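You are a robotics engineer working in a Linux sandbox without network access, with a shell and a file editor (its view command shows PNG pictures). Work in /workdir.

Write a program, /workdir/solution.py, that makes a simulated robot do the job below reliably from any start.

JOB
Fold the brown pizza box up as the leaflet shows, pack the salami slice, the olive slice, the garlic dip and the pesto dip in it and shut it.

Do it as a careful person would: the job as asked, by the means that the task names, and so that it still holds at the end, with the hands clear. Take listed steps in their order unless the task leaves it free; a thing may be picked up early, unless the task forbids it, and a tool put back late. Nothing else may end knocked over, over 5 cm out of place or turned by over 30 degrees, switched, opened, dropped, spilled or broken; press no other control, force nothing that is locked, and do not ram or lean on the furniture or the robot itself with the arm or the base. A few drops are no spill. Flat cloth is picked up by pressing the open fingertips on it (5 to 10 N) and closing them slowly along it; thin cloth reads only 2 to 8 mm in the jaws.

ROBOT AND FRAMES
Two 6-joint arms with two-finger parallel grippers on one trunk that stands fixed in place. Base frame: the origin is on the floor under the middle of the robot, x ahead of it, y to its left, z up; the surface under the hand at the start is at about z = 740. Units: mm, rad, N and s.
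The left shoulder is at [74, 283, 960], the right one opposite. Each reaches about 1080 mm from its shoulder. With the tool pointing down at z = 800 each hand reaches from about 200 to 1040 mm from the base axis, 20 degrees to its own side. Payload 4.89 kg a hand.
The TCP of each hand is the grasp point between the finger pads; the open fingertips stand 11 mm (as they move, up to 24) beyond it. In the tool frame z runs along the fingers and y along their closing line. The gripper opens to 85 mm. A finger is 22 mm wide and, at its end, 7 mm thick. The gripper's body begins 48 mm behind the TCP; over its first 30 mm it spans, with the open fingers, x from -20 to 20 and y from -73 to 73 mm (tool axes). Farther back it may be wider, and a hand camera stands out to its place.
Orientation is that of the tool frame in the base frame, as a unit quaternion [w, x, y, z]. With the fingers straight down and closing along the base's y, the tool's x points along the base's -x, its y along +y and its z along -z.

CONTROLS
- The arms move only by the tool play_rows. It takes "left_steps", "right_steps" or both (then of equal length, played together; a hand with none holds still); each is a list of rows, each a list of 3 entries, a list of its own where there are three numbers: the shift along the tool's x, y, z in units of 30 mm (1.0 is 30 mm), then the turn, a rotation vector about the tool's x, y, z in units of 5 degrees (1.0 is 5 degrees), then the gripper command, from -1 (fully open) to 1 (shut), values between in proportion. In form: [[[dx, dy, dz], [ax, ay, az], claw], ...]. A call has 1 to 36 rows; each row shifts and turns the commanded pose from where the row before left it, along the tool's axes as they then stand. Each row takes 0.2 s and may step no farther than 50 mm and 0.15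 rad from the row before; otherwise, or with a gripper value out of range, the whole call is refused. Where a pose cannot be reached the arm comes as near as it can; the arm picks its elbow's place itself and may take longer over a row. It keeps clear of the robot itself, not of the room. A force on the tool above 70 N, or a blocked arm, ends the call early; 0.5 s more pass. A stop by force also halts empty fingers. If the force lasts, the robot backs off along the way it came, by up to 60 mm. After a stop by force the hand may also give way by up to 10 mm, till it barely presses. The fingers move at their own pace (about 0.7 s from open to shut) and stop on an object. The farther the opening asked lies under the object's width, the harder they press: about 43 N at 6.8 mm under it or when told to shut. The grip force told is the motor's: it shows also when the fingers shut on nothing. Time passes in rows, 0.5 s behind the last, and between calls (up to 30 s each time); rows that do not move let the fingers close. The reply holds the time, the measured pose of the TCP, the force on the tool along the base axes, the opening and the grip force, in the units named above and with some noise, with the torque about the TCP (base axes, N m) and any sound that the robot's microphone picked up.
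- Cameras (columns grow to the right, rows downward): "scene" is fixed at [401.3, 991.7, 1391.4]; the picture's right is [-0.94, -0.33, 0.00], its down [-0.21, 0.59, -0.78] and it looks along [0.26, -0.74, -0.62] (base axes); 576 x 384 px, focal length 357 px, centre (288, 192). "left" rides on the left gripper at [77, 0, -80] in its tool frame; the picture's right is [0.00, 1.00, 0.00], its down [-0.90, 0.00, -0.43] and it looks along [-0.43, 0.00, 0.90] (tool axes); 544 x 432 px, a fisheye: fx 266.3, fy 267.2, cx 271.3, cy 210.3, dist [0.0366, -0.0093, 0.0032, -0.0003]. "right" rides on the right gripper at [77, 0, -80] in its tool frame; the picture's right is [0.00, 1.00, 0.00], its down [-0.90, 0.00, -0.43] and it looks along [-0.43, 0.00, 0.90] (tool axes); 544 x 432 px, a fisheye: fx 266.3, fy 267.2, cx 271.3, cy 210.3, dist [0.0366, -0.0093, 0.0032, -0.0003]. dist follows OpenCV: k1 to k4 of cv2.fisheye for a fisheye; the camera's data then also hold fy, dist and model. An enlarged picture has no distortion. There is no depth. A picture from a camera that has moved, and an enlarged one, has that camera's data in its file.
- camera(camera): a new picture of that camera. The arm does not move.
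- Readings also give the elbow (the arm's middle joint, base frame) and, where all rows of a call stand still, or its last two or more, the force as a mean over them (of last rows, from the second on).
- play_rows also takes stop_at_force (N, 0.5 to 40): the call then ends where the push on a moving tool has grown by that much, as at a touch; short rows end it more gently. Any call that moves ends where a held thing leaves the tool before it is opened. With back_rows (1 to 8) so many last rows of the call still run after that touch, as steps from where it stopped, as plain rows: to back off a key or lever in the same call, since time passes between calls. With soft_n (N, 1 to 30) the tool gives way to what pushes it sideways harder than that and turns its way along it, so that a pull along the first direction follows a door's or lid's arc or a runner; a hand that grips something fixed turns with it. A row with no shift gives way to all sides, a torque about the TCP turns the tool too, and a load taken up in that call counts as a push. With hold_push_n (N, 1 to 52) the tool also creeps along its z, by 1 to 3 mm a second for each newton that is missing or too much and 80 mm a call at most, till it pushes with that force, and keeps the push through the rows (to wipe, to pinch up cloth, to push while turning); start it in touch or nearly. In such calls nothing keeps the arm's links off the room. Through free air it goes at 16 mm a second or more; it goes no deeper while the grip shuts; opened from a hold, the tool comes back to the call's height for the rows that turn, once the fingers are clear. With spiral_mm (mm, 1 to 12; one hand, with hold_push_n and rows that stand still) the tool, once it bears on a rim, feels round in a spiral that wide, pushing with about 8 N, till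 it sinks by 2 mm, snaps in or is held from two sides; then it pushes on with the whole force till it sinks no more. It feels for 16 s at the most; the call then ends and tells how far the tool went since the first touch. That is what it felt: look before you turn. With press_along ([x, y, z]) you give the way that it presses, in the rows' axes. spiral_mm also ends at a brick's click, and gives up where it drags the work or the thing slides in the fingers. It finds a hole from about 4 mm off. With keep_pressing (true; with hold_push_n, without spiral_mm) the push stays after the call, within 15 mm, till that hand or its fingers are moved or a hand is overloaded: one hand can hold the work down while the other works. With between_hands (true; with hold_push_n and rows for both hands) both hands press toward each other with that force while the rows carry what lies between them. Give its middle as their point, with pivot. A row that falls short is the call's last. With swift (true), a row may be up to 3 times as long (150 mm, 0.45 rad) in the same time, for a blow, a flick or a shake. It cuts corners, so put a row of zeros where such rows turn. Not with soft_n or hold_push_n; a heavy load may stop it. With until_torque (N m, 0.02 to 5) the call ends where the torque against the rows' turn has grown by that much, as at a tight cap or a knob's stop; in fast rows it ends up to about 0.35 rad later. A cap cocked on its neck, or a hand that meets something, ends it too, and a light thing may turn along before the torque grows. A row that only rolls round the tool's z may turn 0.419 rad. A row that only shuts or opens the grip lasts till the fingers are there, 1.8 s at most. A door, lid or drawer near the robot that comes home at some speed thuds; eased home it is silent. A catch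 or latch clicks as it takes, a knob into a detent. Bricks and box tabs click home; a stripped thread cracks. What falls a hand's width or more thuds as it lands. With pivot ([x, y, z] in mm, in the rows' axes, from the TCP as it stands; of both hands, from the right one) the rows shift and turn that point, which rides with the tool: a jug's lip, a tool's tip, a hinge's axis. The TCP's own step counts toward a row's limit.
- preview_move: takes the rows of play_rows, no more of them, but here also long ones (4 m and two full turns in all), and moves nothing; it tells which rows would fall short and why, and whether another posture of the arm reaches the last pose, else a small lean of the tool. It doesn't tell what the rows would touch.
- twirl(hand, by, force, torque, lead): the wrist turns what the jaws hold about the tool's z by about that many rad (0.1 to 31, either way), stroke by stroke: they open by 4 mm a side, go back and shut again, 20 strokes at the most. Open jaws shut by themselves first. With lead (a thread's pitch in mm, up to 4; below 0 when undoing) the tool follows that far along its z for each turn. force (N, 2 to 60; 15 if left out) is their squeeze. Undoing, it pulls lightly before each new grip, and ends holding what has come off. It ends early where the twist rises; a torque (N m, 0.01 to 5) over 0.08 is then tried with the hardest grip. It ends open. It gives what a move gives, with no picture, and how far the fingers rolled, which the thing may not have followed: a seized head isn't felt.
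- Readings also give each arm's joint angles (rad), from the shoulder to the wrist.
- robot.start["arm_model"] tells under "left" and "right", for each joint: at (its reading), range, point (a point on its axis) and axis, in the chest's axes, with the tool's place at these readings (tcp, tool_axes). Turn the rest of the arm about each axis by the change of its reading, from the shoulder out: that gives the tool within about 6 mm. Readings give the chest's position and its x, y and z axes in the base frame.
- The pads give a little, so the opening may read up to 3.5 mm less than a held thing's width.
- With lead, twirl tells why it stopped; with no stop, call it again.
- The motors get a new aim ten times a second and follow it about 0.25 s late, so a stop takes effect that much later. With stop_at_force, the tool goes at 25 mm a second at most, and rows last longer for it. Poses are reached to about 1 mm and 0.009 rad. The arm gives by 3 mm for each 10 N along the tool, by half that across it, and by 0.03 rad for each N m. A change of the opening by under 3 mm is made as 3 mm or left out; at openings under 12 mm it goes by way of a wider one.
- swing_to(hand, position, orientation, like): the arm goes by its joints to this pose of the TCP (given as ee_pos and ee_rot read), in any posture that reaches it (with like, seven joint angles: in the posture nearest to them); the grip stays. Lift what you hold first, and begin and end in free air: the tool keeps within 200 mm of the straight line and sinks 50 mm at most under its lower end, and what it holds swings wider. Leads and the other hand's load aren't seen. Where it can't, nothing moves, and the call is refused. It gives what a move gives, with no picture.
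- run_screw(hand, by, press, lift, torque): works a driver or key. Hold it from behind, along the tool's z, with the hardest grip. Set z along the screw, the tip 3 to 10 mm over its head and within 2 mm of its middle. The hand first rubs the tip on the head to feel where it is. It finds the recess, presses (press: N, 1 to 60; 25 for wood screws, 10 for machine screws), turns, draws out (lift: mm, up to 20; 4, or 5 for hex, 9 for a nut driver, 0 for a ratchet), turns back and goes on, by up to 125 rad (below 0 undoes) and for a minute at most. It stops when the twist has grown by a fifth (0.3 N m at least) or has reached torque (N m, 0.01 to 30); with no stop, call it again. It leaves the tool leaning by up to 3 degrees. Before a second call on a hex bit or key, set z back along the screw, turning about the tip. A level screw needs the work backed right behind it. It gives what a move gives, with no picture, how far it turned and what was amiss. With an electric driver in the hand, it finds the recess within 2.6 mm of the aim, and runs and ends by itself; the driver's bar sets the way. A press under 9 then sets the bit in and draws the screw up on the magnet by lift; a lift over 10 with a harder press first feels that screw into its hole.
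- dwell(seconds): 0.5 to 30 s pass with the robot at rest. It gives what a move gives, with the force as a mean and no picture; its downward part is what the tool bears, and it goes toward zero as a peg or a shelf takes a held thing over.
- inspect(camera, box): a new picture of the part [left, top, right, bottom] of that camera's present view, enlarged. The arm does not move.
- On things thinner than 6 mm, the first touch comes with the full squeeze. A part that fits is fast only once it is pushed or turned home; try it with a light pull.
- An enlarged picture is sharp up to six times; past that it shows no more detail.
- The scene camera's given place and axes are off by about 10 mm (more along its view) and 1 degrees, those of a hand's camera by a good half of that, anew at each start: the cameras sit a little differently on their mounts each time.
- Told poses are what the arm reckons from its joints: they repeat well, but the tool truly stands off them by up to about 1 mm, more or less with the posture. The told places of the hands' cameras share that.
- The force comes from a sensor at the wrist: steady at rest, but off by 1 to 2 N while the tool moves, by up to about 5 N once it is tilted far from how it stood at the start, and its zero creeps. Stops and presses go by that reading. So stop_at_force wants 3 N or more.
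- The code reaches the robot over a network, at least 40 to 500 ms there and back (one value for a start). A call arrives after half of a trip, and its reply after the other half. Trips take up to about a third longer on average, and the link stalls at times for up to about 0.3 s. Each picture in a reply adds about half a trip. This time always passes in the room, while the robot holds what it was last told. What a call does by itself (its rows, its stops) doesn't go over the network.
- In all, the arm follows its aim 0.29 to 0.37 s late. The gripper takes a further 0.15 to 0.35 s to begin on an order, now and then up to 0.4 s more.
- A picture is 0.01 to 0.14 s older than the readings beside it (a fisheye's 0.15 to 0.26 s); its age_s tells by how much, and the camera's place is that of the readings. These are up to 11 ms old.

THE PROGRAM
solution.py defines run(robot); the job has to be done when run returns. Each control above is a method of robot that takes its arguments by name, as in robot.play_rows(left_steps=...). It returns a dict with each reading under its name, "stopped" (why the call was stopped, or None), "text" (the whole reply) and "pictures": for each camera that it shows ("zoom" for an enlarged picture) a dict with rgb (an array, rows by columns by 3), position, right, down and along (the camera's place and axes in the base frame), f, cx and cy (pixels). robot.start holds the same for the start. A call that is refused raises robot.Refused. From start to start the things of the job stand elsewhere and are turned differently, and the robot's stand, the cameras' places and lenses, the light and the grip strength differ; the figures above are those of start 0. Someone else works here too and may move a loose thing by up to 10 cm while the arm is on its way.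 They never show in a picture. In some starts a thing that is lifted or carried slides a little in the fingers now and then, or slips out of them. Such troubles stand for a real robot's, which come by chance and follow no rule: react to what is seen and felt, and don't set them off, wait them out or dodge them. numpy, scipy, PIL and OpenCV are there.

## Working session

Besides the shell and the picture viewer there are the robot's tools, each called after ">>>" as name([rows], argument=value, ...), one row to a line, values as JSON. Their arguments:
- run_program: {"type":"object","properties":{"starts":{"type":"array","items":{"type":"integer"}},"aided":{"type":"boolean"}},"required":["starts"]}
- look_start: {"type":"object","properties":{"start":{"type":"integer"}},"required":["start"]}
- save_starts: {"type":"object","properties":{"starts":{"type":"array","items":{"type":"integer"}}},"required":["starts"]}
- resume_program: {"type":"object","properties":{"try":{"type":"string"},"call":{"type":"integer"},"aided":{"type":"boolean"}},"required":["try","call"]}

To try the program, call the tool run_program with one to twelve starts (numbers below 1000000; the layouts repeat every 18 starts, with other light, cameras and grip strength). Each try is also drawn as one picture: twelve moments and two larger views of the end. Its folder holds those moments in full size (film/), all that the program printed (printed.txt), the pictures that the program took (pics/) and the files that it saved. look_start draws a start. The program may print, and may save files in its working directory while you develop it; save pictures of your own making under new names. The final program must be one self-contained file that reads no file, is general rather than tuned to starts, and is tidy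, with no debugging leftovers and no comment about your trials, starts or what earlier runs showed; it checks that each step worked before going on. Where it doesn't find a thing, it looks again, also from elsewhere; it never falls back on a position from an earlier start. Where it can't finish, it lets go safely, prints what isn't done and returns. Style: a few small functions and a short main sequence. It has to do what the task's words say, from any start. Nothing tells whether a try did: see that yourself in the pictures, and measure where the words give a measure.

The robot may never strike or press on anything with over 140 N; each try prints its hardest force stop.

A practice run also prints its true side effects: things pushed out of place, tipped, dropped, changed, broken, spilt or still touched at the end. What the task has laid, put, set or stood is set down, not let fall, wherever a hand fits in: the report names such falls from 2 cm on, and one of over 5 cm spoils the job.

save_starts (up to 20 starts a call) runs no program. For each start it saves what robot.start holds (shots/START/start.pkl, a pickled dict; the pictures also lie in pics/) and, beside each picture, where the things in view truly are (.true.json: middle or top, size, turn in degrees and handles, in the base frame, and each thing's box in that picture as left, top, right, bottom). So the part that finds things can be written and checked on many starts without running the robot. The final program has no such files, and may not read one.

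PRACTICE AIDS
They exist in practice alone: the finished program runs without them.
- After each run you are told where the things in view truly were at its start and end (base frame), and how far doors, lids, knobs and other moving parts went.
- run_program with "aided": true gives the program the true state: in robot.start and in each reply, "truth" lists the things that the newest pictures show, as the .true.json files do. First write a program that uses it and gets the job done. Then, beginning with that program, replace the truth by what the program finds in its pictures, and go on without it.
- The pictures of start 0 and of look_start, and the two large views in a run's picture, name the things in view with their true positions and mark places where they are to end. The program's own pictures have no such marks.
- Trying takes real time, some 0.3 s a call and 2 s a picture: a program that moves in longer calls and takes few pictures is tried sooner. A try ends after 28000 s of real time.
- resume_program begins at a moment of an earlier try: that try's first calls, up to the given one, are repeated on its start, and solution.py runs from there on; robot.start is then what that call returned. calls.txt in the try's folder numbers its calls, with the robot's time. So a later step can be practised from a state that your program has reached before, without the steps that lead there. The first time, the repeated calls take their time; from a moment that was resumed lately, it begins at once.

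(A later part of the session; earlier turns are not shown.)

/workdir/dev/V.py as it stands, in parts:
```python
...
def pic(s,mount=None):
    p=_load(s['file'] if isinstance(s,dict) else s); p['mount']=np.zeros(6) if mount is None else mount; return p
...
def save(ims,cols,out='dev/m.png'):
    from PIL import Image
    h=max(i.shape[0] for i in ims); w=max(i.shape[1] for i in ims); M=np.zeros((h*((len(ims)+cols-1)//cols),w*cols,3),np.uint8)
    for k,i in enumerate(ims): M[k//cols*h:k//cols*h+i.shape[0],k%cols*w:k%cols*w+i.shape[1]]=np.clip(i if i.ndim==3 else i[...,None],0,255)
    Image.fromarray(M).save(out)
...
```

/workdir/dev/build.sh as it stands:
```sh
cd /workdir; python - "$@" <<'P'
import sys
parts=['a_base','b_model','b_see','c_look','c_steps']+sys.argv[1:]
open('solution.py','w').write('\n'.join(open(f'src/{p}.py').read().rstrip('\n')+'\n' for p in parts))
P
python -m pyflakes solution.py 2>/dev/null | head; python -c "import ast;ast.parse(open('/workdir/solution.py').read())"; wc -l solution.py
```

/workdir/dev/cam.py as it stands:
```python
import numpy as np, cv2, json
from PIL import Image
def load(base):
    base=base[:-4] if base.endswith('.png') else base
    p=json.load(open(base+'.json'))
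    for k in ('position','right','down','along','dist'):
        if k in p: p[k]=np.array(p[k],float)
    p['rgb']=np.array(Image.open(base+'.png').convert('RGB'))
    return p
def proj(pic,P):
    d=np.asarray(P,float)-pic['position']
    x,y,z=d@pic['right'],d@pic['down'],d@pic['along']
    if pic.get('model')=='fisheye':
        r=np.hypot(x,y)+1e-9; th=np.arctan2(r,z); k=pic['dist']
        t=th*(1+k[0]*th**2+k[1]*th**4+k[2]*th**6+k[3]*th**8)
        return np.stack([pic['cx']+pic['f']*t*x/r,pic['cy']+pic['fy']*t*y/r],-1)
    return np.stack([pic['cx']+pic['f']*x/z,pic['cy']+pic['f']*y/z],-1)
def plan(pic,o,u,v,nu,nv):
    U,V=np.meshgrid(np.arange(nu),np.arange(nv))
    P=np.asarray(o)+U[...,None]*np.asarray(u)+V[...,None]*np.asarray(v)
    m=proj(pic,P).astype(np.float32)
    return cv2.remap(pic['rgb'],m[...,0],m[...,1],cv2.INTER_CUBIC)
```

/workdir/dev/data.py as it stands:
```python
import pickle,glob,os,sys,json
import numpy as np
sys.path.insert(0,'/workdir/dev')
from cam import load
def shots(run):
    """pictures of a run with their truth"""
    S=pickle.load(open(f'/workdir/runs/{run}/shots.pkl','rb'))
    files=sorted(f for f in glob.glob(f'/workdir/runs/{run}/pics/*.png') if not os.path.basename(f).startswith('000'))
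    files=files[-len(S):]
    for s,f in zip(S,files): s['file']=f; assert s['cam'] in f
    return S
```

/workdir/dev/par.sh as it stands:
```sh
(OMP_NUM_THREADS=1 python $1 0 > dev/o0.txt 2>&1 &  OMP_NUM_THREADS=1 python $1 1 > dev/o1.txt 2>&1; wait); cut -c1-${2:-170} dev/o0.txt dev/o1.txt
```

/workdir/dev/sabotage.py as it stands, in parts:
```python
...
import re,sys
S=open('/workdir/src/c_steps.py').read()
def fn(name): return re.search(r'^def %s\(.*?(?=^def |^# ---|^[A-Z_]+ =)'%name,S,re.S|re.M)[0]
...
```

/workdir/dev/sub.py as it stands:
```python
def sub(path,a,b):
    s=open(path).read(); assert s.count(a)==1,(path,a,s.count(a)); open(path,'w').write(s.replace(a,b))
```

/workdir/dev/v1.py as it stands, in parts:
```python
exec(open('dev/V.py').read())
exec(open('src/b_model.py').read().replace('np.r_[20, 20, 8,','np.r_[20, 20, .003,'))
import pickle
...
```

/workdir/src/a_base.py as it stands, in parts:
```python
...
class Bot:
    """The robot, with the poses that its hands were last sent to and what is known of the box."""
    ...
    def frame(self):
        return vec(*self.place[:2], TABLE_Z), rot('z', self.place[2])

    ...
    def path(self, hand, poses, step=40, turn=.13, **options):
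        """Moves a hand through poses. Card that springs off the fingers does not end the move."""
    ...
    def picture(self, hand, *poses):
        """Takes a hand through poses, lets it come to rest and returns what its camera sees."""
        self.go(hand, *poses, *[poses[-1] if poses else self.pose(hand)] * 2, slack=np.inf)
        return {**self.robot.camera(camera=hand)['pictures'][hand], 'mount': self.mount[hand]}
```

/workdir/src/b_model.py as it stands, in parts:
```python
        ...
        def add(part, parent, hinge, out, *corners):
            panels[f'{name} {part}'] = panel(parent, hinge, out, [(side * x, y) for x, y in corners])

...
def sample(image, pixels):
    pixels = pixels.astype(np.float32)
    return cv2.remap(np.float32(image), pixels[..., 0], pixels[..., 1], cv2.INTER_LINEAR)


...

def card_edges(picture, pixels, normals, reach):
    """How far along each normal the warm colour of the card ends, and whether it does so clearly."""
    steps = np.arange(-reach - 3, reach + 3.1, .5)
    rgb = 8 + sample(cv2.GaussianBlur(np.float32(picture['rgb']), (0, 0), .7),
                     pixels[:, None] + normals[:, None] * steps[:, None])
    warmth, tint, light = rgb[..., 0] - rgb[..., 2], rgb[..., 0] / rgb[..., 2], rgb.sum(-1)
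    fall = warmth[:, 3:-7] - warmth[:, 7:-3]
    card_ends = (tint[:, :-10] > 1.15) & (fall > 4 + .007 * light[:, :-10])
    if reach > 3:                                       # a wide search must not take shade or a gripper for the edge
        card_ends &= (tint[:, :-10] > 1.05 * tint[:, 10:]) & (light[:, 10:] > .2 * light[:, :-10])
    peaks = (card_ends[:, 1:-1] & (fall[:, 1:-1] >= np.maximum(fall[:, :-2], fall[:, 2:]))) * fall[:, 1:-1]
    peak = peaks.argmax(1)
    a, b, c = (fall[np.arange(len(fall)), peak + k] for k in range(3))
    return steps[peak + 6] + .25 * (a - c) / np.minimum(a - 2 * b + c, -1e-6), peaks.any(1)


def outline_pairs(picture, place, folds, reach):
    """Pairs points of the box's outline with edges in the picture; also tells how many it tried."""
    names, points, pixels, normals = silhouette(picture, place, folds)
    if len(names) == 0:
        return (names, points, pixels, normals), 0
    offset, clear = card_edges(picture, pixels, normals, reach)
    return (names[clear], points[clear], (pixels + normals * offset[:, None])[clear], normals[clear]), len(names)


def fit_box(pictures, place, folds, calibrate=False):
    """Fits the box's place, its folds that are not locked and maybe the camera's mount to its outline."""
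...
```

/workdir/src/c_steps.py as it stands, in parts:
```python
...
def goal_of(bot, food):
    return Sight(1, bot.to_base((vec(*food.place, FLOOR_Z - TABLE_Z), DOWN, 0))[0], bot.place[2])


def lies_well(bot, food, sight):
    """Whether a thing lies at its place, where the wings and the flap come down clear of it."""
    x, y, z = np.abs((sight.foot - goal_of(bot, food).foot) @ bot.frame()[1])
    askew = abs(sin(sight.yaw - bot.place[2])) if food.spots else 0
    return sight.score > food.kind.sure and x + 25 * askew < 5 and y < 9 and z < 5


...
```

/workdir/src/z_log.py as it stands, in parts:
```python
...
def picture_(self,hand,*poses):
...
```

```bash
cd /workdir && cat > src/z_gain.py <<'E'

GAIN=1.4
def picture_g(self,hand,*poses):
    p=picture_(self,hand,*poses)
    return {**p,'rgb':np.uint8(np.clip(p['rgb']*GAIN,0,255))}
Bot.picture=picture_g
_caller=caller
def caller(skip):
    f=sys._getframe(2)
    while f.f_code.co_name in skip+('picture_g',): f=f.f_back
    return f.f_code.co_name
E
bash dev/build.sh z_log z_gain
for s in 154 155 156 157 158 159 161; do echo "== $s"; f=runs/091_start$s/log.txt; grep -c FIT $f; grep FIT $f | awk '{print}' | grep -E "False" | cut -c1-120; grep TILTED $f | cut -c1-120; grep -E "^[0-9]+ (fold_side|fold_ear|fold_front|pinch_front|seat_front|slide_tray|raise_lid|fold_wing|fold_flap|take|put|pull_closer|let_go|drag|swing_lid|grip_crease|pin) " $f | awk '{print $2}' | sort | uniq -c | awk '{printf "%s:%s ",$2,$1}'; echo; python - $f <<'E'
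import re,sys,numpy as np
E=[]
for l in open(sys.argv[1]):
    m=re.search(r'FIT (.*) True \d+ err \((.*?)\) dev \((.*?)\)',l)
    if m:
        e=np.array(m[2].split(),float); d=np.array(m[3].split(),float)
        if np.nanmax(np.abs(np.r_[e,0]))>1.5 or (len(d) and np.abs(d).max()>8): print('  ',l.strip()[:110])
E
done
```

```text
1270 solution.py
== 154
28
276 FIT - False 77 err (-1.5 0.2 -0.3) dev () [77, 77, 76]
drag:10 fold_ear:12 fold_flap:4 fold_front:3 fold_side:8 fold_wing:16 grip_crease:2 let_go:5 pin:12 pinch_front:5 put:20 raise_lid:3 seat_front:5 slide_tray:12 swing_lid:5 take:20 
   135 FIT back wall True 353 err (0.5 1.7 0.4) dev (-1.8 0.6) [356, 356, 347, 352, 352, 353]
   153 FIT - True 365 err (0.3 1.8 0.1) dev () [365, 365, 365]
   165 FIT near wing True 319 err (-0.3 2.0 0.2) dev (1.3) [209, 170, 197, 317, 319, 315]
   177 FIT far wing True 305 err (-0.4 2.1 0.1) dev (1.7) [183, 148, 187, 305, 305, 301]
   203 FIT - True 115 err (1.7 0.9 0.1) dev () [115, 115, 114]
   249 FIT - True 67 err (1.5 2.2 0.1) dev () [67, 67, 61]
== 155
28
264 FIT - False 66 err (-3.0 -0.5 -0.4) dev () [66, 66, 59]
drag:20 fold_ear:12 fold_flap:4 fold_front:3 fold_side:8 fold_wing:16 grip_crease:2 let_go:3 pin:9 pinch_front:5 put:20 raise_lid:3 seat_front:5 slide_tray:6 swing_lid:5 take:16 
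   149 FIT back wall True 333 err (0.4 1.6 0.2) dev (-3.7 1.1) [332, 318, 180, 330, 330, 333]
   173 FIT far wing True 304 err (0.3 1.7 0.2) dev (3.8) [173, 149, 179, 304, 304, 299]
   329 FIT flap True 156 err (-3.1 -1.3 0.2) dev (1.7 0.1 0.0) [-59, -21, -17, 156, 155, 156]
== 156
27
drag:15 fold_ear:12 fold_flap:4 fold_front:3 fold_side:8 fold_wing:16 grip_crease:2 pin:9 pinch_front:5 put:20 raise_lid:3 seat_front:5 slide_tray:6 swing_lid:5 take:16 
   144 FIT back wall True 340 err (-0.0 1.7 0.1) dev (-2.1 0.9) [336, 322, 241, 339, 339, 340]
   156 FIT near wing True 230 err (-1.4 2.1 0.2) dev (2.1) [125, 97, 117, 227, 227, 230]
   168 FIT far wing True 264 err (-1.2 2.1 0.3) dev (4.0) [136, 97, 138, 264, 264, 255]
   194 FIT - True 69 err (0.8 2.2 0.1) dev () [69, 69, 67]
   221 FIT - True 148 err (0.7 2.2 -0.0) dev () [146, 146, 148]
   250 FIT - True 101 err (0.2 2.0 -0.1) dev () [98, 98, 101]
   277 FIT - True 123 err (-0.6 2.4 -0.3) dev () [123, 123, 123]
   291 FIT - True 216 err (0.2 2.1 -0.1) dev () [216, 216, 214]
== 157
27
246 FIT - False 78 err (-1.0 -0.3 -0.2) dev () [78, 78, 77]
drag:15 fold_ear:12 fold_flap:4 fold_front:3 fold_side:8 fold_wing:16 grip_crease:2 pin:9 pinch_front:5 put:20 raise_lid:3 seat_front:5 slide_tray:6 swing_lid:5 take:16 
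   154 FIT near wing True 300 err (-0.2 1.8 -0.2) dev (2.8) [205, 183, 191, 299, 300, 295]
   166 FIT far wing True 288 err (-0.4 1.7 0.0) dev (3.6) [168, 138, 172, 283, 283, 288]
== 158
25
232 FIT - False 82 err (-1.0 0.5 -0.0) dev () [82, 82, 81]
drag:5 fold_ear:12 fold_flap:4 fold_front:3 fold_side:8 fold_wing:16 grip_crease:2 pin:9 pinch_front:5 put:20 raise_lid:3 seat_front:5 slide_tray:6 swing_lid:5 take:16 
   43 FIT far side True 367 err (-1.6 -0.9 -0.0) dev (1.2) [346, 205, 342, 367, 367, 367]
   140 FIT near wing True 169 err (-2.1 -0.1 -0.1) dev (2.9) [82, 57, 72, 170, 169, 163]
   152 FIT far wing True 195 err (-1.8 0.3 -0.1) dev (4.3) [86, 54, 95, 193, 195, 195]
   159 FIT flap True 131 err (-1.6 -0.8 -0.1) dev (1.6) [62, 61, 39, 128, 128, 131]
== 159
27
218 FIT - False 82 err (-1.6 0.3 -0.2) dev () [81, 81, 82]
drag:10 fold_ear:12 fold_flap:4 fold_front:4 fold_side:8 fold_wing:16 grip_crease:2 pin:9 pinch_front:5 pull_closer:10 put:20 raise_lid:3 seat_front:5 slide_tray:6 swing_lid:5 take:16 
   124 FIT near back ear True 258 err (1.6 0.3 0.3) dev (-1.0) [246, 248, 259, 258, 257, 258]
   148 FIT near wing True 264 err (0.7 2.0 0.6) dev (2.3) [182, 152, 171, 263, 264, 264]
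   245 FIT - True 91 err (-1.7 0.9 -0.2) dev () [91, 91, 91]
== 161
28
258 FIT - False 68 err (-1.9 1.4 -0.4) dev () [65, 65, 68]
drag:10 fold_ear:12 fold_flap:4 fold_front:3 fold_side:8 fold_wing:16 grip_crease:2 pin:12 pinch_front:5 put:20 raise_lid:3 seat_front:5 slide_tray:12 swing_lid:5 take:16 
   177 FIT far wing True 262 err (0.5 2.1 0.3) dev (3.5) [157, 126, 161, 260, 260, 262]
   231 FIT - True 137 err (0.2 2.6 -0.2) dev () [128, 128, 137]
   285 FIT - True 112 err (-1.2 2.0 -0.2) dev () [106, 106, 112]
   299 FIT - True 247 err (0.6 1.6 0.1) dev () [234, 247, 245]
   324 FIT flap True 181 err (0.7 1.6 -0.1) dev (1.6 0.0 0.0) [15, -12, -1, 177, 177, 181]
```

>>> run_program(starts=[162,163,164,165], aided=true)

```text
start 162: the program ran to its end; ended at 864 s after 359 calls; force stops 0; side effects: none; picture: runs/092_start162/film.png
truly, at the start (base frame, mm): brown pizza box middle [662.0, 275.0, 741.0], turned 18.0 degrees; salami slice middle [921.0, -108.0, 760.0], turned 73.0 degrees; brown pizza box inside top [662.0, 276.0, 743.0], turned 18.0 degrees; olive slice middle [843.0, -83.0, 760.0], turned 73.0 degrees; garlic dip middle [753.0, -92.0, 763.0], turned 73.0 degrees; pesto dip middle [736.0, -13.0, 763.0], turned 73.0 degrees; pump piston middle [698.0, -280.0, 754.0], turned -90.0 degrees; pump spring middle [628.0, -325.0, 753.0], turned -90.0 degrees; leaflet middle [887.0, -440.0, 873.0], turned -90.0 degrees; soap valve middle [598.0, -255.0, 752.0], turned -90.0 degrees; brush stand middle [608.0, -440.0, 751.0], turned -90.0 degrees; bristle head middle [528.0, -325.0, 759.0], turned -90.0 degrees; brown pizza box back wall middle [625.0, 391.0, 741.0], turned to -0.0 degrees (shut 90.0, open 0.0); brown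 pizza box left side middle [551.0, 239.0, 741.0], turned to 0.0 degrees (shut 90.0, open 0.0); serving board middle [825.0, -78.0, 745.0], turned 73.0 degrees; brown pizza box left back ear middle [515.0, 355.0, 741.0], turned to 0.0 degrees (shut 90.0, open 0.0)
truly, at the end (base frame, mm): brown pizza box middle [656.0, 185.0, 741.0], turned 16.0 degrees; salami slice middle [643.0, 148.0, 753.0], turned 17.0 degrees; brown pizza box inside top [656.0, 186.0, 743.0], turned 16.0 degrees; olive slice middle [620.0, 218.0, 753.0], turned 16.0 degrees; garlic dip middle [717.0, 170.0, 756.0], turned 64.0 degrees; pesto dip middle [697.0, 241.0, 756.0], turned 58.0 degrees; brown pizza box wall top middle [683.0, 95.0, 792.0], turned to 86.3 degrees (shut 90.0, open 0.0); brown pizza box lid flap middle [680.0, 103.0, 772.0], turned to 87.4 degrees (shut 90.0, open 0.0); brown pizza box front wall middle [684.0, 92.0, 767.0], turned to 89.4 degrees (shut 90.0, open 0.0); brown pizza box inner wall middle [681.0, 99.0, 767.0], turned to 92.8 degrees (shut 90.0, open 0.0); brown pizza box lid middle [654.0, 192.0, 792.0], turned to 92.3 degrees (shut 90.0, open 0.0); brown pizza box right lid wing middle [737.0, 213.0, 772.0], turned to 93.2 degrees (shut 90.0, open 0.0); brown pizza box right side middle [744.0, 211.0, 767.0], turned to 89.9 degrees (shut 90.0, open 0.0); brown pizza box left lid wing middle [572.0, 164.0, 772.0], turned to 92.1 degrees (shut 90.0, open 0.0); brown pizza box left side middle [568.0, 159.0, 767.0], turned to 90.1 degrees (shut 90.0, open 0.0); serving board middle [825.0, -78.0, 745.0], turned 73.0 degrees
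truly, parts that move: brown pizza box back wall turns from 90 (shut) to 0 (open) degrees: -0 at the start, -0.1 to 90.5 on the way, 87.5 at the end; brown pizza box left side turns from 90 (shut) to 0 (open) degrees: 0 at the start, 0 to 138.5 on the way, 90.1 at the end; brown pizza box left back ear turns from 90 (shut) to 0 (open) degrees: 0 at the start, -8.2 to 142.7 on the way, 89.4 at the end; brown pizza box lid turns from 90 (shut) to 0 (open) degrees: 0 at the start, -0.5 to 92.3 on the way, 92.3 at the end; brown pizza box left lid wing turns from 90 (shut) to 0 (open) degrees: 0 at the start, 0 to 154.6 on the way, 92.1 at the end; brown pizza box right back ear turns from 90 (shut) to 0 (open) degrees: 0 at the start, -8 to 144.6 on the way, 89.4 at the end; brown pizza box right lid wing turns from 90 (shut) to 0 (open) degrees: 0 at the start, -0.6 to 159.6 on the way, 93.2 at the end; brown pizza box front wall turns from 90 (shut) to 0 (open) degrees: -0 at the start, -0.1 to 90.6 on the way, 89.4 at the end

start 163: the program ran to its end; ended at 817 s after 308 calls; force stops 0; side effects: none; picture: runs/092_start163/film.png
truly, at the start (base frame, mm): brown pizza box middle [809.0, 128.0, 741.0], turned 2.0 degrees; salami slice middle [740.0, -165.0, 760.0], turned -96.0 degrees; brown pizza box inside top [809.0, 130.0, 743.0], turned 2.0 degrees; olive slice middle [821.0, -174.0, 760.0], turned -96.0 degrees; garlic dip middle [907.0, -148.0, 763.0], turned -96.0 degrees; pesto dip middle [940.0, -222.0, 763.0], turned -96.0 degrees; brown pizza box left back ear middle [689.0, 245.0, 741.0], turned to 0.0 degrees (shut 90.0, open 0.0); soap valve middle [748.0, -405.0, 752.0], turned -90.0 degrees; brown pizza box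 left lid wing middle [695.0, 366.0, 741.0], turned to 0.0 degrees (shut 90.0, open 0.0); bristle head middle [678.0, -475.0, 759.0], turned -90.0 degrees; brown pizza box left side middle [692.0, 124.0, 741.0], turned to 0.0 degrees (shut 90.0, open 0.0); pump spring middle [778.0, -475.0, 753.0], turned -90.0 degrees; brown pizza box back wall middle [805.0, 250.0, 741.0], turned to -0.0 degrees (shut 90.0, open 0.0); pump piston middle [848.0, -430.0, 754.0], turned -90.0 degrees; brown pizza box lid middle [801.0, 366.0, 741.0], turned to 0.0 degrees (shut 90.0, open 0.0); brush stand middle [758.0, -590.0, 751.0], turned -90.0 degrees
truly, at the end (base frame, mm): brown pizza box middle [762.0, 135.0, 741.0], turned 20.0 degrees; salami slice middle [751.0, 96.0, 753.0], turned -160.0 degrees; brown pizza box inside top [761.0, 137.0, 743.0], turned 20.0 degrees; olive slice middle [726.0, 167.0, 753.0], turned -160.0 degrees; garlic dip middle [824.0, 123.0, 756.0], turned -94.0 degrees; pesto dip middle [797.0, 193.0, 756.0], turned -88.0 degrees; brown pizza box wall top middle [794.0, 47.0, 792.0], turned to 88.2 degrees (shut 90.0, open 0.0); brown pizza box lid flap middle [791.0, 55.0, 772.0], turned to 87.4 degrees (shut 90.0, open 0.0); brown pizza box front wall middle [795.0, 44.0, 767.0], turned to 89.4 degrees (shut 90.0, open 0.0); brown pizza box inner wall middle [792.0, 51.0, 767.0], turned to 90.9 degrees (shut 90.0, open 0.0); brown pizza box left front ear middle [735.0, 26.0, 767.0], turned to 89.6 degrees (shut 90.0, open 0.0); brown pizza box lid middle [760.0, 142.0, 792.0], turned to 92.2 degrees (shut 90.0, open 0.0); brown pizza box right lid wing middle [841.0, 168.0, 772.0], turned to 93.3 degrees (shut 90.0, open 0.0); brown pizza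 box right side middle [848.0, 167.0, 767.0], turned to 89.2 degrees (shut 90.0, open 0.0); brown pizza box left lid wing middle [678.0, 109.0, 772.0], turned to 88.2 degrees (shut 90.0, open 0.0); brown pizza box left side middle [676.0, 104.0, 767.0], turned to 89.6 degrees (shut 90.0, open 0.0)
truly, parts that move: brown pizza box left back ear turns from 90 (shut) to 0 (open) degrees: 0 at the start, -6.3 to 144.9 on the way, 89.4 at the end; brown pizza box left lid wing turns from 90 (shut) to 0 (open) degrees: 0 at the start, -0.2 to 155.3 on the way, 88.2 at the end; brown pizza box left side turns from 90 (shut) to 0 (open) degrees: 0 at the start, 0 to 137.6 on the way, 89.6 at the end; brown pizza box back wall turns from 90 (shut) to 0 (open) degrees: -0 at the start, -0 to 90.5 on the way, 87.5 at the end; brown pizza box lid turns from 90 (shut) to 0 (open) degrees: 0 at the start, -0.5 to 92.2 on the way, 92.2 at the end; brown pizza box right lid wing turns from 90 (shut) to 0 (open) degrees: 0 at the start, 0 to 157.1 on the way, 93.3 at the end; brown pizza box right back ear turns from 90 (shut) to 0 (open) degrees: 0 at the start, -4.4 to 142.6 on the way, 89.4 at the end; brown pizza box lid flap turns from 90 (shut) to 0 (open) degrees: 0 at the start, 0 to 111.7 on the way, 87.4 at the end

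start 164: the program ran to its end; ended at 818 s after 343 calls; force stops 0; side effects: none; picture: runs/092_start164/film.png
truly, at the start (base frame, mm): brown pizza box middle [755.0, 115.0, 741.0], turned -9.0 degrees; salami slice middle [907.0, -225.0, 760.0], turned 86.0 degrees; brown pizza box inside top [755.0, 117.0, 743.0], turned -9.0 degrees; olive slice middle [826.0, -219.0, 760.0], turned 86.0 degrees; garlic dip middle [740.0, -247.0, 763.0], turned 86.0 degrees; pesto dip middle [705.0, -175.0, 763.0], turned 86.0 degrees; brown pizza box left side middle [639.0, 134.0, 741.0], turned to 0.0 degrees (shut 90.0, open 0.0); soap valve middle [698.0, -405.0, 752.0], turned -90.0 degrees; brown pizza box left back ear middle [659.0, 253.0, 741.0], turned to 0.0 degrees (shut 90.0, open 0.0); brown pizza box left front ear middle [620.0, 13.0, 741.0], turned to -0.0 degrees (shut 90.0, open 0.0); bristle head middle [628.0, -475.0, 759.0], turned -90.0 degrees; pump spring middle [728.0, -475.0, 753.0], turned -90.0 degrees; pump piston middle [798.0, -430.0, 754.0], turned -90.0 degrees; serving board middle [808.0, -217.0, 745.0], turned 86.0 degrees; brown pizza box back wall middle [774.0, 235.0, 741.0], turned to -0.0 degrees (shut 90.0, open 0.0); brown pizza box left lid wing middle [688.0, 371.0, 741.0], turned to 0.0 degrees (shut 90.0, open 0.0)
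truly, at the end (base frame, mm): brown pizza box middle [712.0, 143.0, 741.0], turned 18.0 degrees; salami slice middle [695.0, 106.0, 753.0], turned 18.0 degrees; brown pizza box inside top [711.0, 145.0, 743.0], turned 18.0 degrees; olive slice middle [826.0, -218.0, 760.0], turned 86.0 degrees; garlic dip middle [741.0, -247.0, 763.0], turned 86.0 degrees; pesto dip middle [706.0, -174.0, 763.0], turned 86.0 degrees; brown pizza box wall top middle [741.0, 54.0, 792.0], turned to 87.8 degrees (shut 90.0, open 0.0); brown pizza box left side middle [625.0, 115.0, 767.0], turned to 91.1 degrees (shut 90.0, open 0.0); brown pizza box inner wall middle [739.0, 58.0, 767.0], turned to 91.3 degrees (shut 90.0, open 0.0); brown pizza box front wall middle [742.0, 51.0, 767.0], turned to 89.4 degrees (shut 90.0, open 0.0); brown pizza box left back ear middle [623.0, 212.0, 766.0], turned to 90.5 degrees (shut 90.0, open 0.0); brown pizza box right side middle [799.0, 172.0, 767.0], turned to 90.3 degrees (shut 90.0, open 0.0); brown pizza box right back ear middle [742.0, 254.0, 766.0], turned to 86.0 degrees (shut 90.0, open 0.0); brown pizza box back wall middle [675.0, 255.0, 755.0], turned to 33.8 degrees (shut 90.0, open 0.0); brown pizza box left lid wing middle [566.0, 312.0, 840.0], turned to 93.2 degrees (shut 90.0, open 0.0); brown pizza box lid flap middle [623.0, 414.0, 894.0], turned to 65.9 degrees (shut 90.0, open 0.0)
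truly, parts that move: brown pizza box left side turns from 90 (shut) to 0 (open) degrees: 0 at the start, 0 to 139 on the way, 91.1 at the end; brown pizza box left back ear turns from 90 (shut) to 0 (open) degrees: 0 at the start, -9.1 to 151.9 on the way, 90.5 at the end; brown pizza box left front ear turns from 90 (shut) to 0 (open) degrees: -0 at the start, -9.1 to 142.6 on the way, 89.6 at the end; brown pizza box back wall turns from 90 (shut) to 0 (open) degrees: -0 at the start, -0 to 89 on the way, 33.8 at the end; brown pizza box left lid wing turns from 90 (shut) to 0 (open) degrees: 0 at the start, -0.7 to 155.9 on the way, 93.2 at the end; brown pizza box lid turns from 90 (shut) to 0 (open) degrees: 0 at the start, -1.2 to 13.6 on the way, 1 at the end; brown pizza box right back ear turns from 90 (shut) to 0 (open) degrees: 0 at the start, -8.6 to 143.8 on the way, 86 at the end; brown pizza box right lid wing turns from 90 (shut) to 0 (open) degrees: 0 at the start, 0 to 155.5 on the way, 93 at the end
Stopped, as the salami slice cannot be brought to its place. Not done: packing the food, shutting the box

start 165: the program ran to its end; ended at 136 s after 59 calls; force stops 0; side effects: none; picture: runs/092_start165/film.png
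truly, at the start (base frame, mm): brown pizza box middle [716.0, 198.0, 741.0], turned 0.0 degrees; salami slice middle [622.0, -218.0, 760.0], turned -64.0 degrees; brown pizza box inside top [716.0, 200.0, 743.0], turned 0.0 degrees; olive slice middle [696.0, -182.0, 760.0], turned -64.0 degrees; garlic dip middle [755.0, -114.0, 763.0], turned -64.0 degrees; pesto dip middle [822.0, -159.0, 763.0], turned -64.0 degrees; serving board middle [712.0, -174.0, 745.0], turned -64.0 degrees; brown pizza box left side middle [599.0, 198.0, 741.0], turned to 0.0 degrees (shut 90.0, open 0.0); brown pizza box left back ear middle [599.0, 319.0, 741.0], turned to 0.0 degrees (shut 90.0, open 0.0); soap valve middle [648.0, -355.0, 752.0], turned -90.0 degrees; bristle head middle [578.0, -425.0, 759.0], turned -90.0 degrees; brown pizza box left front ear middle [600.0, 76.0, 741.0], turned to -0.0 degrees (shut 90.0, open 0.0); brown pizza box back wall middle [716.0, 320.0, 741.0], turned to -0.0 degrees (shut 90.0, open 0.0); pump spring middle [678.0, -425.0, 753.0], turned -90.0 degrees; brown pizza box left lid wing middle [609.0, 440.0, 741.0], turned to 0.0 degrees (shut 90.0, open 0.0); pump piston middle [748.0, -380.0, 754.0], turned -90.0 degrees
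truly, at the end (base frame, mm): brown pizza box middle [658.0, 164.0, 741.0], turned 0.0 degrees; salami slice middle [622.0, -218.0, 760.0], turned -64.0 degrees; brown pizza box inside top [658.0, 166.0, 743.0], turned 0.0 degrees; olive slice middle [696.0, -182.0, 760.0], turned -64.0 degrees; garlic dip middle [755.0, -114.0, 763.0], turned -64.0 degrees; pesto dip middle [822.0, -159.0, 763.0], turned -64.0 degrees; brown pizza box front wall middle [658.0, 42.0, 742.0], turned to 0.0 degrees (shut 90.0, open 0.0); brown pizza box wall top middle [658.0, 14.0, 742.0], turned to 0.3 degrees (shut 90.0, open 0.0); brown pizza box inner wall middle [659.0, -14.0, 742.0], turned to -0.0 degrees (shut 90.0, open 0.0); brown pizza box left side middle [541.0, 164.0, 742.0], turned to 0.1 degrees (shut 90.0, open 0.0); brown pizza box left front ear middle [542.0, 41.0, 742.0], turned to 0.0 degrees (shut 90.0, open 0.0); brown pizza box right side middle [775.0, 164.0, 742.0], turned to 0.0 degrees (shut 90.0, open 0.0); brown pizza box right front ear middle [775.0, 42.0, 742.0], turned to 0.0 degrees (shut 90.0, open 0.0); brown pizza box back wall middle [658.0, 286.0, 742.0], turned to 0.0 degrees (shut 90.0, open 0.0); brown pizza box left back ear middle [541.0, 285.0, 742.0], turned to 0.0 degrees (shut 90.0, open 0.0); brown pizza box right back ear middle [774.0, 285.0, 742.0], turned to 0.0 degrees (shut 90.0, open 0.0)
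truly, parts that move: brown pizza box left side turns from 90 (shut) to 0 (open) degrees: 0 at the start, 0 to 0.1 on the way, 0.1 at the end; brown pizza box left back ear turns from 90 (shut) to 0 (open) degrees: 0 at the start, 0 to 0 on the way, 0 at the end; brown pizza box left front ear turns from 90 (shut) to 0 (open) degrees: -0 at the start, -0 to -0 on the way, 0 at the end; brown pizza box back wall turns from 90 (shut) to 0 (open) degrees: -0 at the start, -0 to -0 on the way, 0 at the end; brown pizza box left lid wing turns from 90 (shut) to 0 (open) degrees: 0 at the start, 0 to 0.1 on the way, 0.1 at the end; brown pizza box lid turns from 90 (shut) to 0 (open) degrees: 0 at the start, 0 to 0 on the way, 0 at the end; brown pizza box right back ear turns from 90 (shut) to 0 (open) degrees: 0 at the start, 0 to 0 on the way, 0 at the end; brown pizza box right lid wing turns from 90 (shut) to 0 (open) degrees: 0 at the start, 0 to 0.1 on the way, 0.1 at the end
Stopped, as the box is not to be seen in the shape that it should have. Not done: folding the tray, folding the lid, packing the food, shutting the box
```

```bash
cd /workdir && grep -E "FIT|CAL|EDGE" runs/092_start165/log.txt | cut -c1-130; grep -E "FOOD|TILT|FIT - " runs/092_start164/log.txt | tail -22 | cut -c1-130; grep -E "FOOD|TILT" runs/092_start162/log.txt | grep -v astray| awk '{print $1,$3,$4,$6}' | tr '\n' ';'; cat > dev/t7.py <<'E'
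exec(open('/workdir/dev/V.py').read())
rows=[]
seen=set()
for d in sorted(glob.glob('/workdir/runs/0*_start*'))+sorted(glob.glob('/workdir/shots/*')):
    s=d.split('start')[-1].split('/')[-1]
    if s in seen or not os.path.exists(d+'/pics/000_left.png') or (os.path.exists(d+'/calls.txt') and float(open(d+'/calls.txt').read().split()[1] if open(d+'/calls.txt').read() else 0)>20): continue
    seen.add(s); r=[int(s)]
    for c in ('left','right'):
        im=pic(d+f'/pics/000_{c}.png')['rgb'].astype(float)
        tab=(im[...,0]<im[...,1])&(im[...,1]>60)&(im[...,2]<im[...,1]*1.02)&(im[...,2]>.7*im[...,1])
        r+= [np.percentile(im[...,1][tab],75) if tab.sum()>200 else 0]
    rows.append(r)
R=np.array(rows); print(len(R))
for k in (1,2): print(np.percentile(R[:,k][R[:,k]>0],[0,5,25,50,75,90,95,98,100]), [(int(a),int(b)) for a,b in R[np.argsort(-R[:,k])[:8]][:,[0,k]]])
print(R[np.isin(R[:,0],[160,162,163,164,165])])
E
python dev/t7.py
```

```text
2 CAL 7 True err (-4.3 -0.1 0.1) [ 0.15  0.17 -0.35  0.25 -0.55 -0.27]
8 CAL -32 False err (0.3 -1.3 0.3) [-1.18 -0.3   3.93 -0.04 -0.05 -0.02]
8 CAL -30 False err (0.3 -1.3 0.3) [-1.04 -0.62  4.02 -0.08 -0.05 -0.05]
14 CAL 152 True err (-1.2 -1.1 -0.2) [-3.13  2.79  5.45  0.37  0.06  0.24]
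14 CAL 145 True err (-1.2 -1.1 -0.2) [-3.58  4.15  5.68  0.56  0.07  0.36]
16 EDGE (550.6 -72.6)
23 FIT - True 117 err (-0.9 -1.2 -0.1) dev () [110, 114, 117]
30 FIT - True 100 err (-0.9 -0.7 -0.1) dev () [107, 96, 100]
39 CAL 61 True err (-2.8 -0.9 0.7) [-4.61 -0.87 10.16 -0.9   0.28  0.08]
39 CAL 58 True err (-2.9 -0.8 0.8) [-4.91 -1.16 10.26 -0.94  0.35  0.07]
44 FIT - False -41 err (-0.7 -1.3 -0.2) dev () [-441, -41, -446]
46 FIT - False -230 err (-0.5 -1.1 -0.4) dev () [-493, -230, -497]
48 FIT - False -152 err (-3.7 0.0 -0.6) dev () [-490, -152, -488]
208 FIT - True 24 err (-1.5 2.0 0.2) dev () [-10, 20, 24]
218 FOOD look_closely salami slice 0.57 (689.9 111.4 743.0) err (-3.1 -0.6 0.0) yaw -0 tilt 0
218 TILTED salami slice 0.57 -> 0.71 (693.9 112.4 737.0) [693.0, 112.0, 753.0] 0
228 FIT - True 74 err (-1.3 2.2 0.3) dev () [74, 74, 73]
238 FOOD look_closely salami slice 0.57 (692.1 111.8 743.0) err (-2.9 -1.2 0.0) yaw -0 tilt 0
238 TILTED salami slice 0.57 -> 0.71 (697.1 112.8 737.0) [695.0, 113.0, 753.0] 0
247 FIT - True 70 err (-1.1 2.1 0.2) dev () [68, 70, 69]
257 FOOD look_closely salami slice 0.56 (691.3 110.2 743.0) err (-2.7 -1.8 0.0) yaw 3 tilt 0
257 TILTED salami slice 0.56 -> 0.68 (695.3 111.2 737.0) [694.0, 112.0, 753.0] 0
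266 FOOD find_food salami slice 0.51 (690.7 110.2 750.0) err (-4.3 -0.8 7.0) yaw 6 tilt 0
270 FOOD look_closely salami slice 0.55 (691.7 109.2 743.0) err (-3.3 -1.8 0.0) yaw 0 tilt 0
270 TILTED salami slice 0.55 -> 0.70 (695.7 111.2 737.0) [695.0, 111.0, 753.0] 0
288 FOOD find_food salami slice 0.54 (688.7 110.2 750.0) err (-3.3 0.2 7.0) yaw 3 tilt 0
292 FOOD look_closely salami slice 0.56 (689.7 109.2 743.0) err (-2.3 -0.8 0.0) yaw 0 tilt 0
292 TILTED salami slice 0.56 -> 0.72 (693.7 111.2 737.0) [692.0, 110.0, 753.0] 0
301 FOOD find_food salami slice 0.54 (692.7 96.2 750.0) err (0.7 -12.8 7.0) yaw 3 tilt 0
305 FOOD look_closely salami slice 0.56 (689.7 107.2 743.0) err (-2.3 -1.8 0.0) yaw 0 tilt 0
305 TILTED salami slice 0.56 -> 0.73 (693.7 110.2 737.0) [692.0, 109.0, 753.0] 0
314 FOOD find_food salami slice 0.44 (694.7 96.2 750.0) err (1.7 -11.8 7.0) yaw 3 tilt 0
318 FOOD look_closely salami slice 0.53 (690.7 106.2 743.0) err (-2.3 -1.8 0.0) yaw 0 tilt 0
318 TILTED salami slice 0.53 -> 0.70 (694.7 109.2 737.0) [693.0, 108.0, 753.0] 0
327 FIT - True 77 err (-1.4 2.2 -0.0) dev () [76, 77, 74]
195 find_food salami 0.53;199 look_closely salami 0.55;199 look_closely salami 0.62;199 salami slice ->;218 look_closely salami 0.71;218 salami slice ->;222 find_food olive 0.52;226 look_closely olive 0.57;226 look_closely olive 0.64;226 olive slice ->;246 look_closely olive 0.71;250 find_food garlic 0.91;254 look_closely garlic 0.60;254 look_closely garlic 0.88;273 look_closely garlic 0.91;277 find_food pesto 0.55;281 look_closely pesto 0.55;281 look_closely pesto 0.85;300 look_closely pesto 0.82;306 find_food olive 0.47;310 look_closely olive 0.76;310 olive slice ->;331 look_closely olive 0.74;331 olive slice ->;171
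[113.   131.45 145.   158.   169.   182.1  203.65 221.86 255.  ] [(160, 255), (1015, 230), (1059, 229), (1035, 223), (1055, 220), (36, 210), (115, 206), (53, 205)]
[124.   137.62 151.   163.   176.   188.   201.5  216.   242.  ] [(1047, 242), (158, 223), (20, 221), (36, 218), (1058, 213), (1020, 209), (118, 207), (28, 206)]
[[160. 255. 196.]
 [162. 139. 152.]
 [163. 136. 157.]
 [164. 141. 162.]
 [165. 168. 182.]]
```

```bash
cd /workdir && grep CAL runs/092_start164/log.txt | cut -c1-100; ls runs/092_start165/pics | grep png | tr '\n' ' '; cat > dev/t5.py <<'E'
exec(open('/workdir/dev/V.py').read())
fs=sorted(glob.glob('/workdir/runs/092_start165/pics/*.png'))
ims=[np.clip(pic(f)['rgb']*1.4,0,255) for f in (fs[5],fs[-4],fs[-3])]
ims+=[pic(f)['rgb'] for f in ('/workdir/shots/1047/pics/000_right.png','/workdir/shots/1015/pics/000_left.png','/workdir/shots/1059/pics/000_left.png')]
save(ims,3)
E
python dev/t5.py
```

```text
2 CAL 354 True err (2.4 -10.2 -0.7) [-0.15 -2.71  6.77  0.07  0.53  0.25]
8 CAL 1208 True err (-1.9 -1.2 -1.1) [ 4.72 -5.61  6.29  0.09  0.48  0.71]
8 CAL 1210 True err (-2.0 -1.1 -1.3) [ 4.37 -5.67  6.28  0.07  0.47  0.87]
33 CAL 698 True err (-2.2 -0.1 0.1) [-0.91 -3.45  6.39 -0.87  0.85 -0.01]
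33 CAL 697 True err (-2.9 0.5 0.3) [-1.03 -7.1   6.77 -1.42  0.98 -0.2 ]
000_left.png 000_right.png 000_scene.png 002_left.png 005_left.png 008_left.png 010_left.png 013_left.png 016_left.png 018_left.png 021_left.png 031_left.png 041_left.png 048_right.png 050_right.png 053_right.png 059_left.png 062_left.png 064_left.png 
```

View /workdir/dev/m.png

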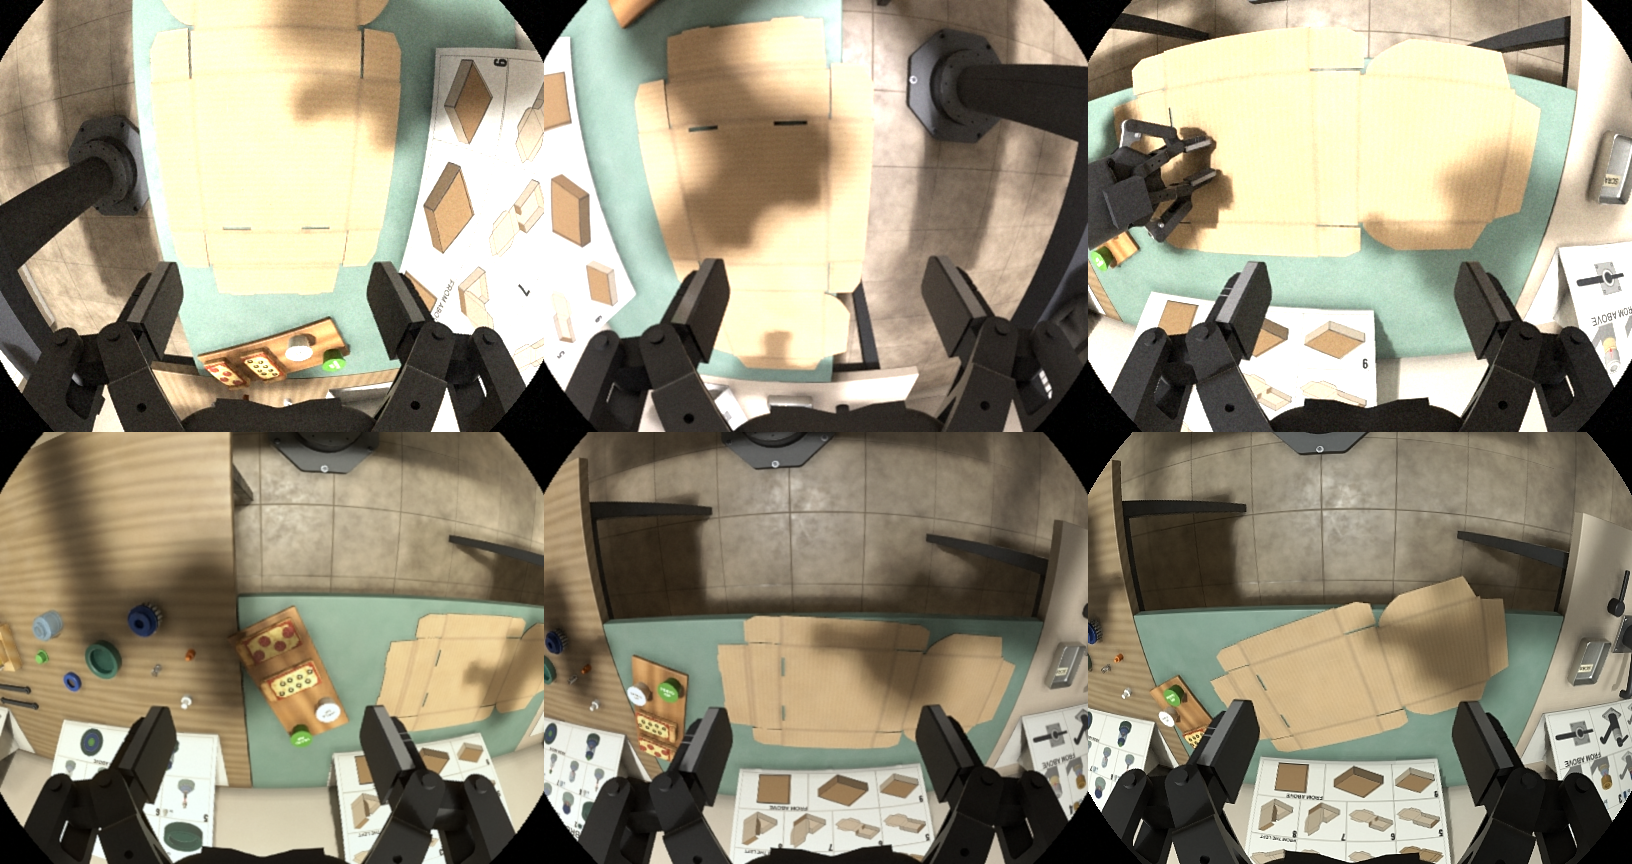

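```bash
cd /workdir && python - <<'E'
exec(open('dev/sub.py').read())
sub('src/c_steps.py','''    x, y, z = np.abs((sight.foot - goal_of(bot, food).foot) @ bot.frame()[1])
''','''    x, y, z = (sight.foot - goal_of(bot, food).foot) @ bot.frame()[1]
''')
sub('src/c_steps.py','''x + 25 * askew < 5 and y < 9 and z < 5''','''abs(x) + 25 * askew < 5 and abs(y) < 9 and z < 8''')
E
cat > dev/t8.py <<'E'
exec(open('/workdir/dev/V.py').read())
import pickle
old=card_edges
def new(picture, pixels, normals, reach):
    steps = np.arange(-reach - 3, reach + 3.1, .5)
    rgb = 8 + sample(cv2.GaussianBlur(np.float32(picture['rgb']), (0, 0), .7),
                     pixels[:, None] + normals[:, None] * steps[:, None])
    warmth, tint, light = rgb[..., 0] - rgb[..., 2], rgb[..., 0] / rgb[..., 2], rgb.sum(-1)
    fall = warmth[:, 3:-7] - warmth[:, 7:-3]
    card_ends = ((tint > 1.15) | (rgb[..., 0] > 255))[:, :-10] & (fall > 4 + .007 * light[:, :-10])
    if reach > 3:                                       # a wide search must not take shade or a gripper for the edge
        card_ends &= (tint[:, :-10] > 1.05 * tint[:, 10:]) & (light[:, 10:] > .2 * light[:, :-10])
    peaks = (card_ends[:, 1:-1] & (fall[:, 1:-1] >= np.maximum(fall[:, :-2], fall[:, 2:]))) * fall[:, 1:-1]
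    peak = peaks.argmax(1)
    a, b, c = (fall[np.arange(len(fall)), peak + k] for k in range(3))
    return steps[peak + 6] + .25 * (a - c) / np.minimum(a - 2 * b + c, -1e-6), peaks.any(1)
D='/workdir/runs/092_start165'
S=pickle.load(open(D+'/shots.pkl','rb')); fs=sorted(glob.glob(D+'/pics/*.png'))[3:]
for s,f in list(zip(S,fs))[-8:]:
    r=[]
    for g,e in ((1,old),(1,new),(1.2,old),(1.2,new),(1.4,old),(1.4,new)):
        card_edges=e; p=pic(f,s['mount']); p['rgb']=np.uint8(np.clip(p['rgb']*g,0,255))
        x=fit_box([p],s['place'],{}); r.append('%d %s'%(x.score,'ok' if x.good else 'NO'))
    print(s['n'],s['tag'],r)
E
python dev/t8.py
```

```text
23 look ['470 ok', '470 ok', '511 ok', '511 ok', '114 ok', '339 ok']
30 look ['501 ok', '501 ok', '502 ok', '502 ok', '96 ok', '275 ok']
35 calibrate ['48 ok', '48 ok', '52 ok', '52 ok', '-12 NO', '28 NO']
37 calibrate ['169 ok', '169 ok', '111 ok', '111 ok', '-214 NO', '-41 NO']
39 calibrate ['120 ok', '120 ok', '78 ok', '78 ok', '-292 NO', '-158 NO']
44 look ['419 ok', '419 ok', '414 ok', '414 ok', '-41 NO', '88 ok']
46 look ['341 ok', '341 ok', '380 ok', '380 ok', '-230 NO', '65 ok']
48 look ['475 ok', '475 ok', '452 ok', '452 ok', '-152 NO', '88 ok']
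```

```bash
cd /workdir && cp src/b_model.py /tmp/b_old.py && python - <<'E'
exec(open('dev/sub.py').read())
sub('src/b_model.py','''    card_ends = (tint[:, :-10] > 1.15) & (fall > 4 + .007 * light[:, :-10])
''','''    card = (tint > 1.15) | (rgb[..., 0] > 255)          # glare bleaches it
    card_ends = card[:, :-10] & (fall > 4 + .007 * light[:, :-10])
''')
E
cat > dev/t9.py <<'E'
exec(open('/workdir/dev/V.py').read())
import pickle
new=card_edges; src=open('/tmp/b_old.py').read(); exec(src[src.index('def card_edges'):src.index('def outline_pairs')]); old=card_edges
k=int(sys.argv[1])
for D in sorted(glob.glob('/workdir/runs/091_*'))[k::2]:
  S=pickle.load(open(D+'/shots.pkl','rb')); fs=sorted(glob.glob(D+'/pics/*.png'))[3:]; d=[]
  for s,f in zip(S,fs):
    if 'wanted' not in s: continue
    r=[]
    for card_edges in old,new: r.append(fit_box([pic(f,s['mount'])],s['place'],{**s['folds'],**s['wanted']}))
    d.append((r[1].score-r[0].score,np.abs(r[1].place-r[0].place).max(),int(r[1].good)-int(r[0].good)))
  d=np.array(d); print(D[-3:],len(d),d.min(0),d.max(0))
E
bash dev/par.sh dev/t9.py
```

```text
154 27 [0. 0. 0.] [0. 0. 0.]
156 26 [0. 0. 0.] [0. 0. 0.]
158 24 [0. 0. 0.] [0. 0. 0.]
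160 2 [0. 0. 0.] [0. 0. 0.]
155 27 [0. 0. 0.] [0. 0. 0.]
157 26 [0. 0. 0.] [0. 0. 0.]
159 26 [0. 0. 0.] [0. 0. 0.]
161 27 [0. 0. 0.] [0. 0. 0.]
```

```bash
cd /workdir && bash dev/build.sh z_log
```

```text
1259 solution.py
```

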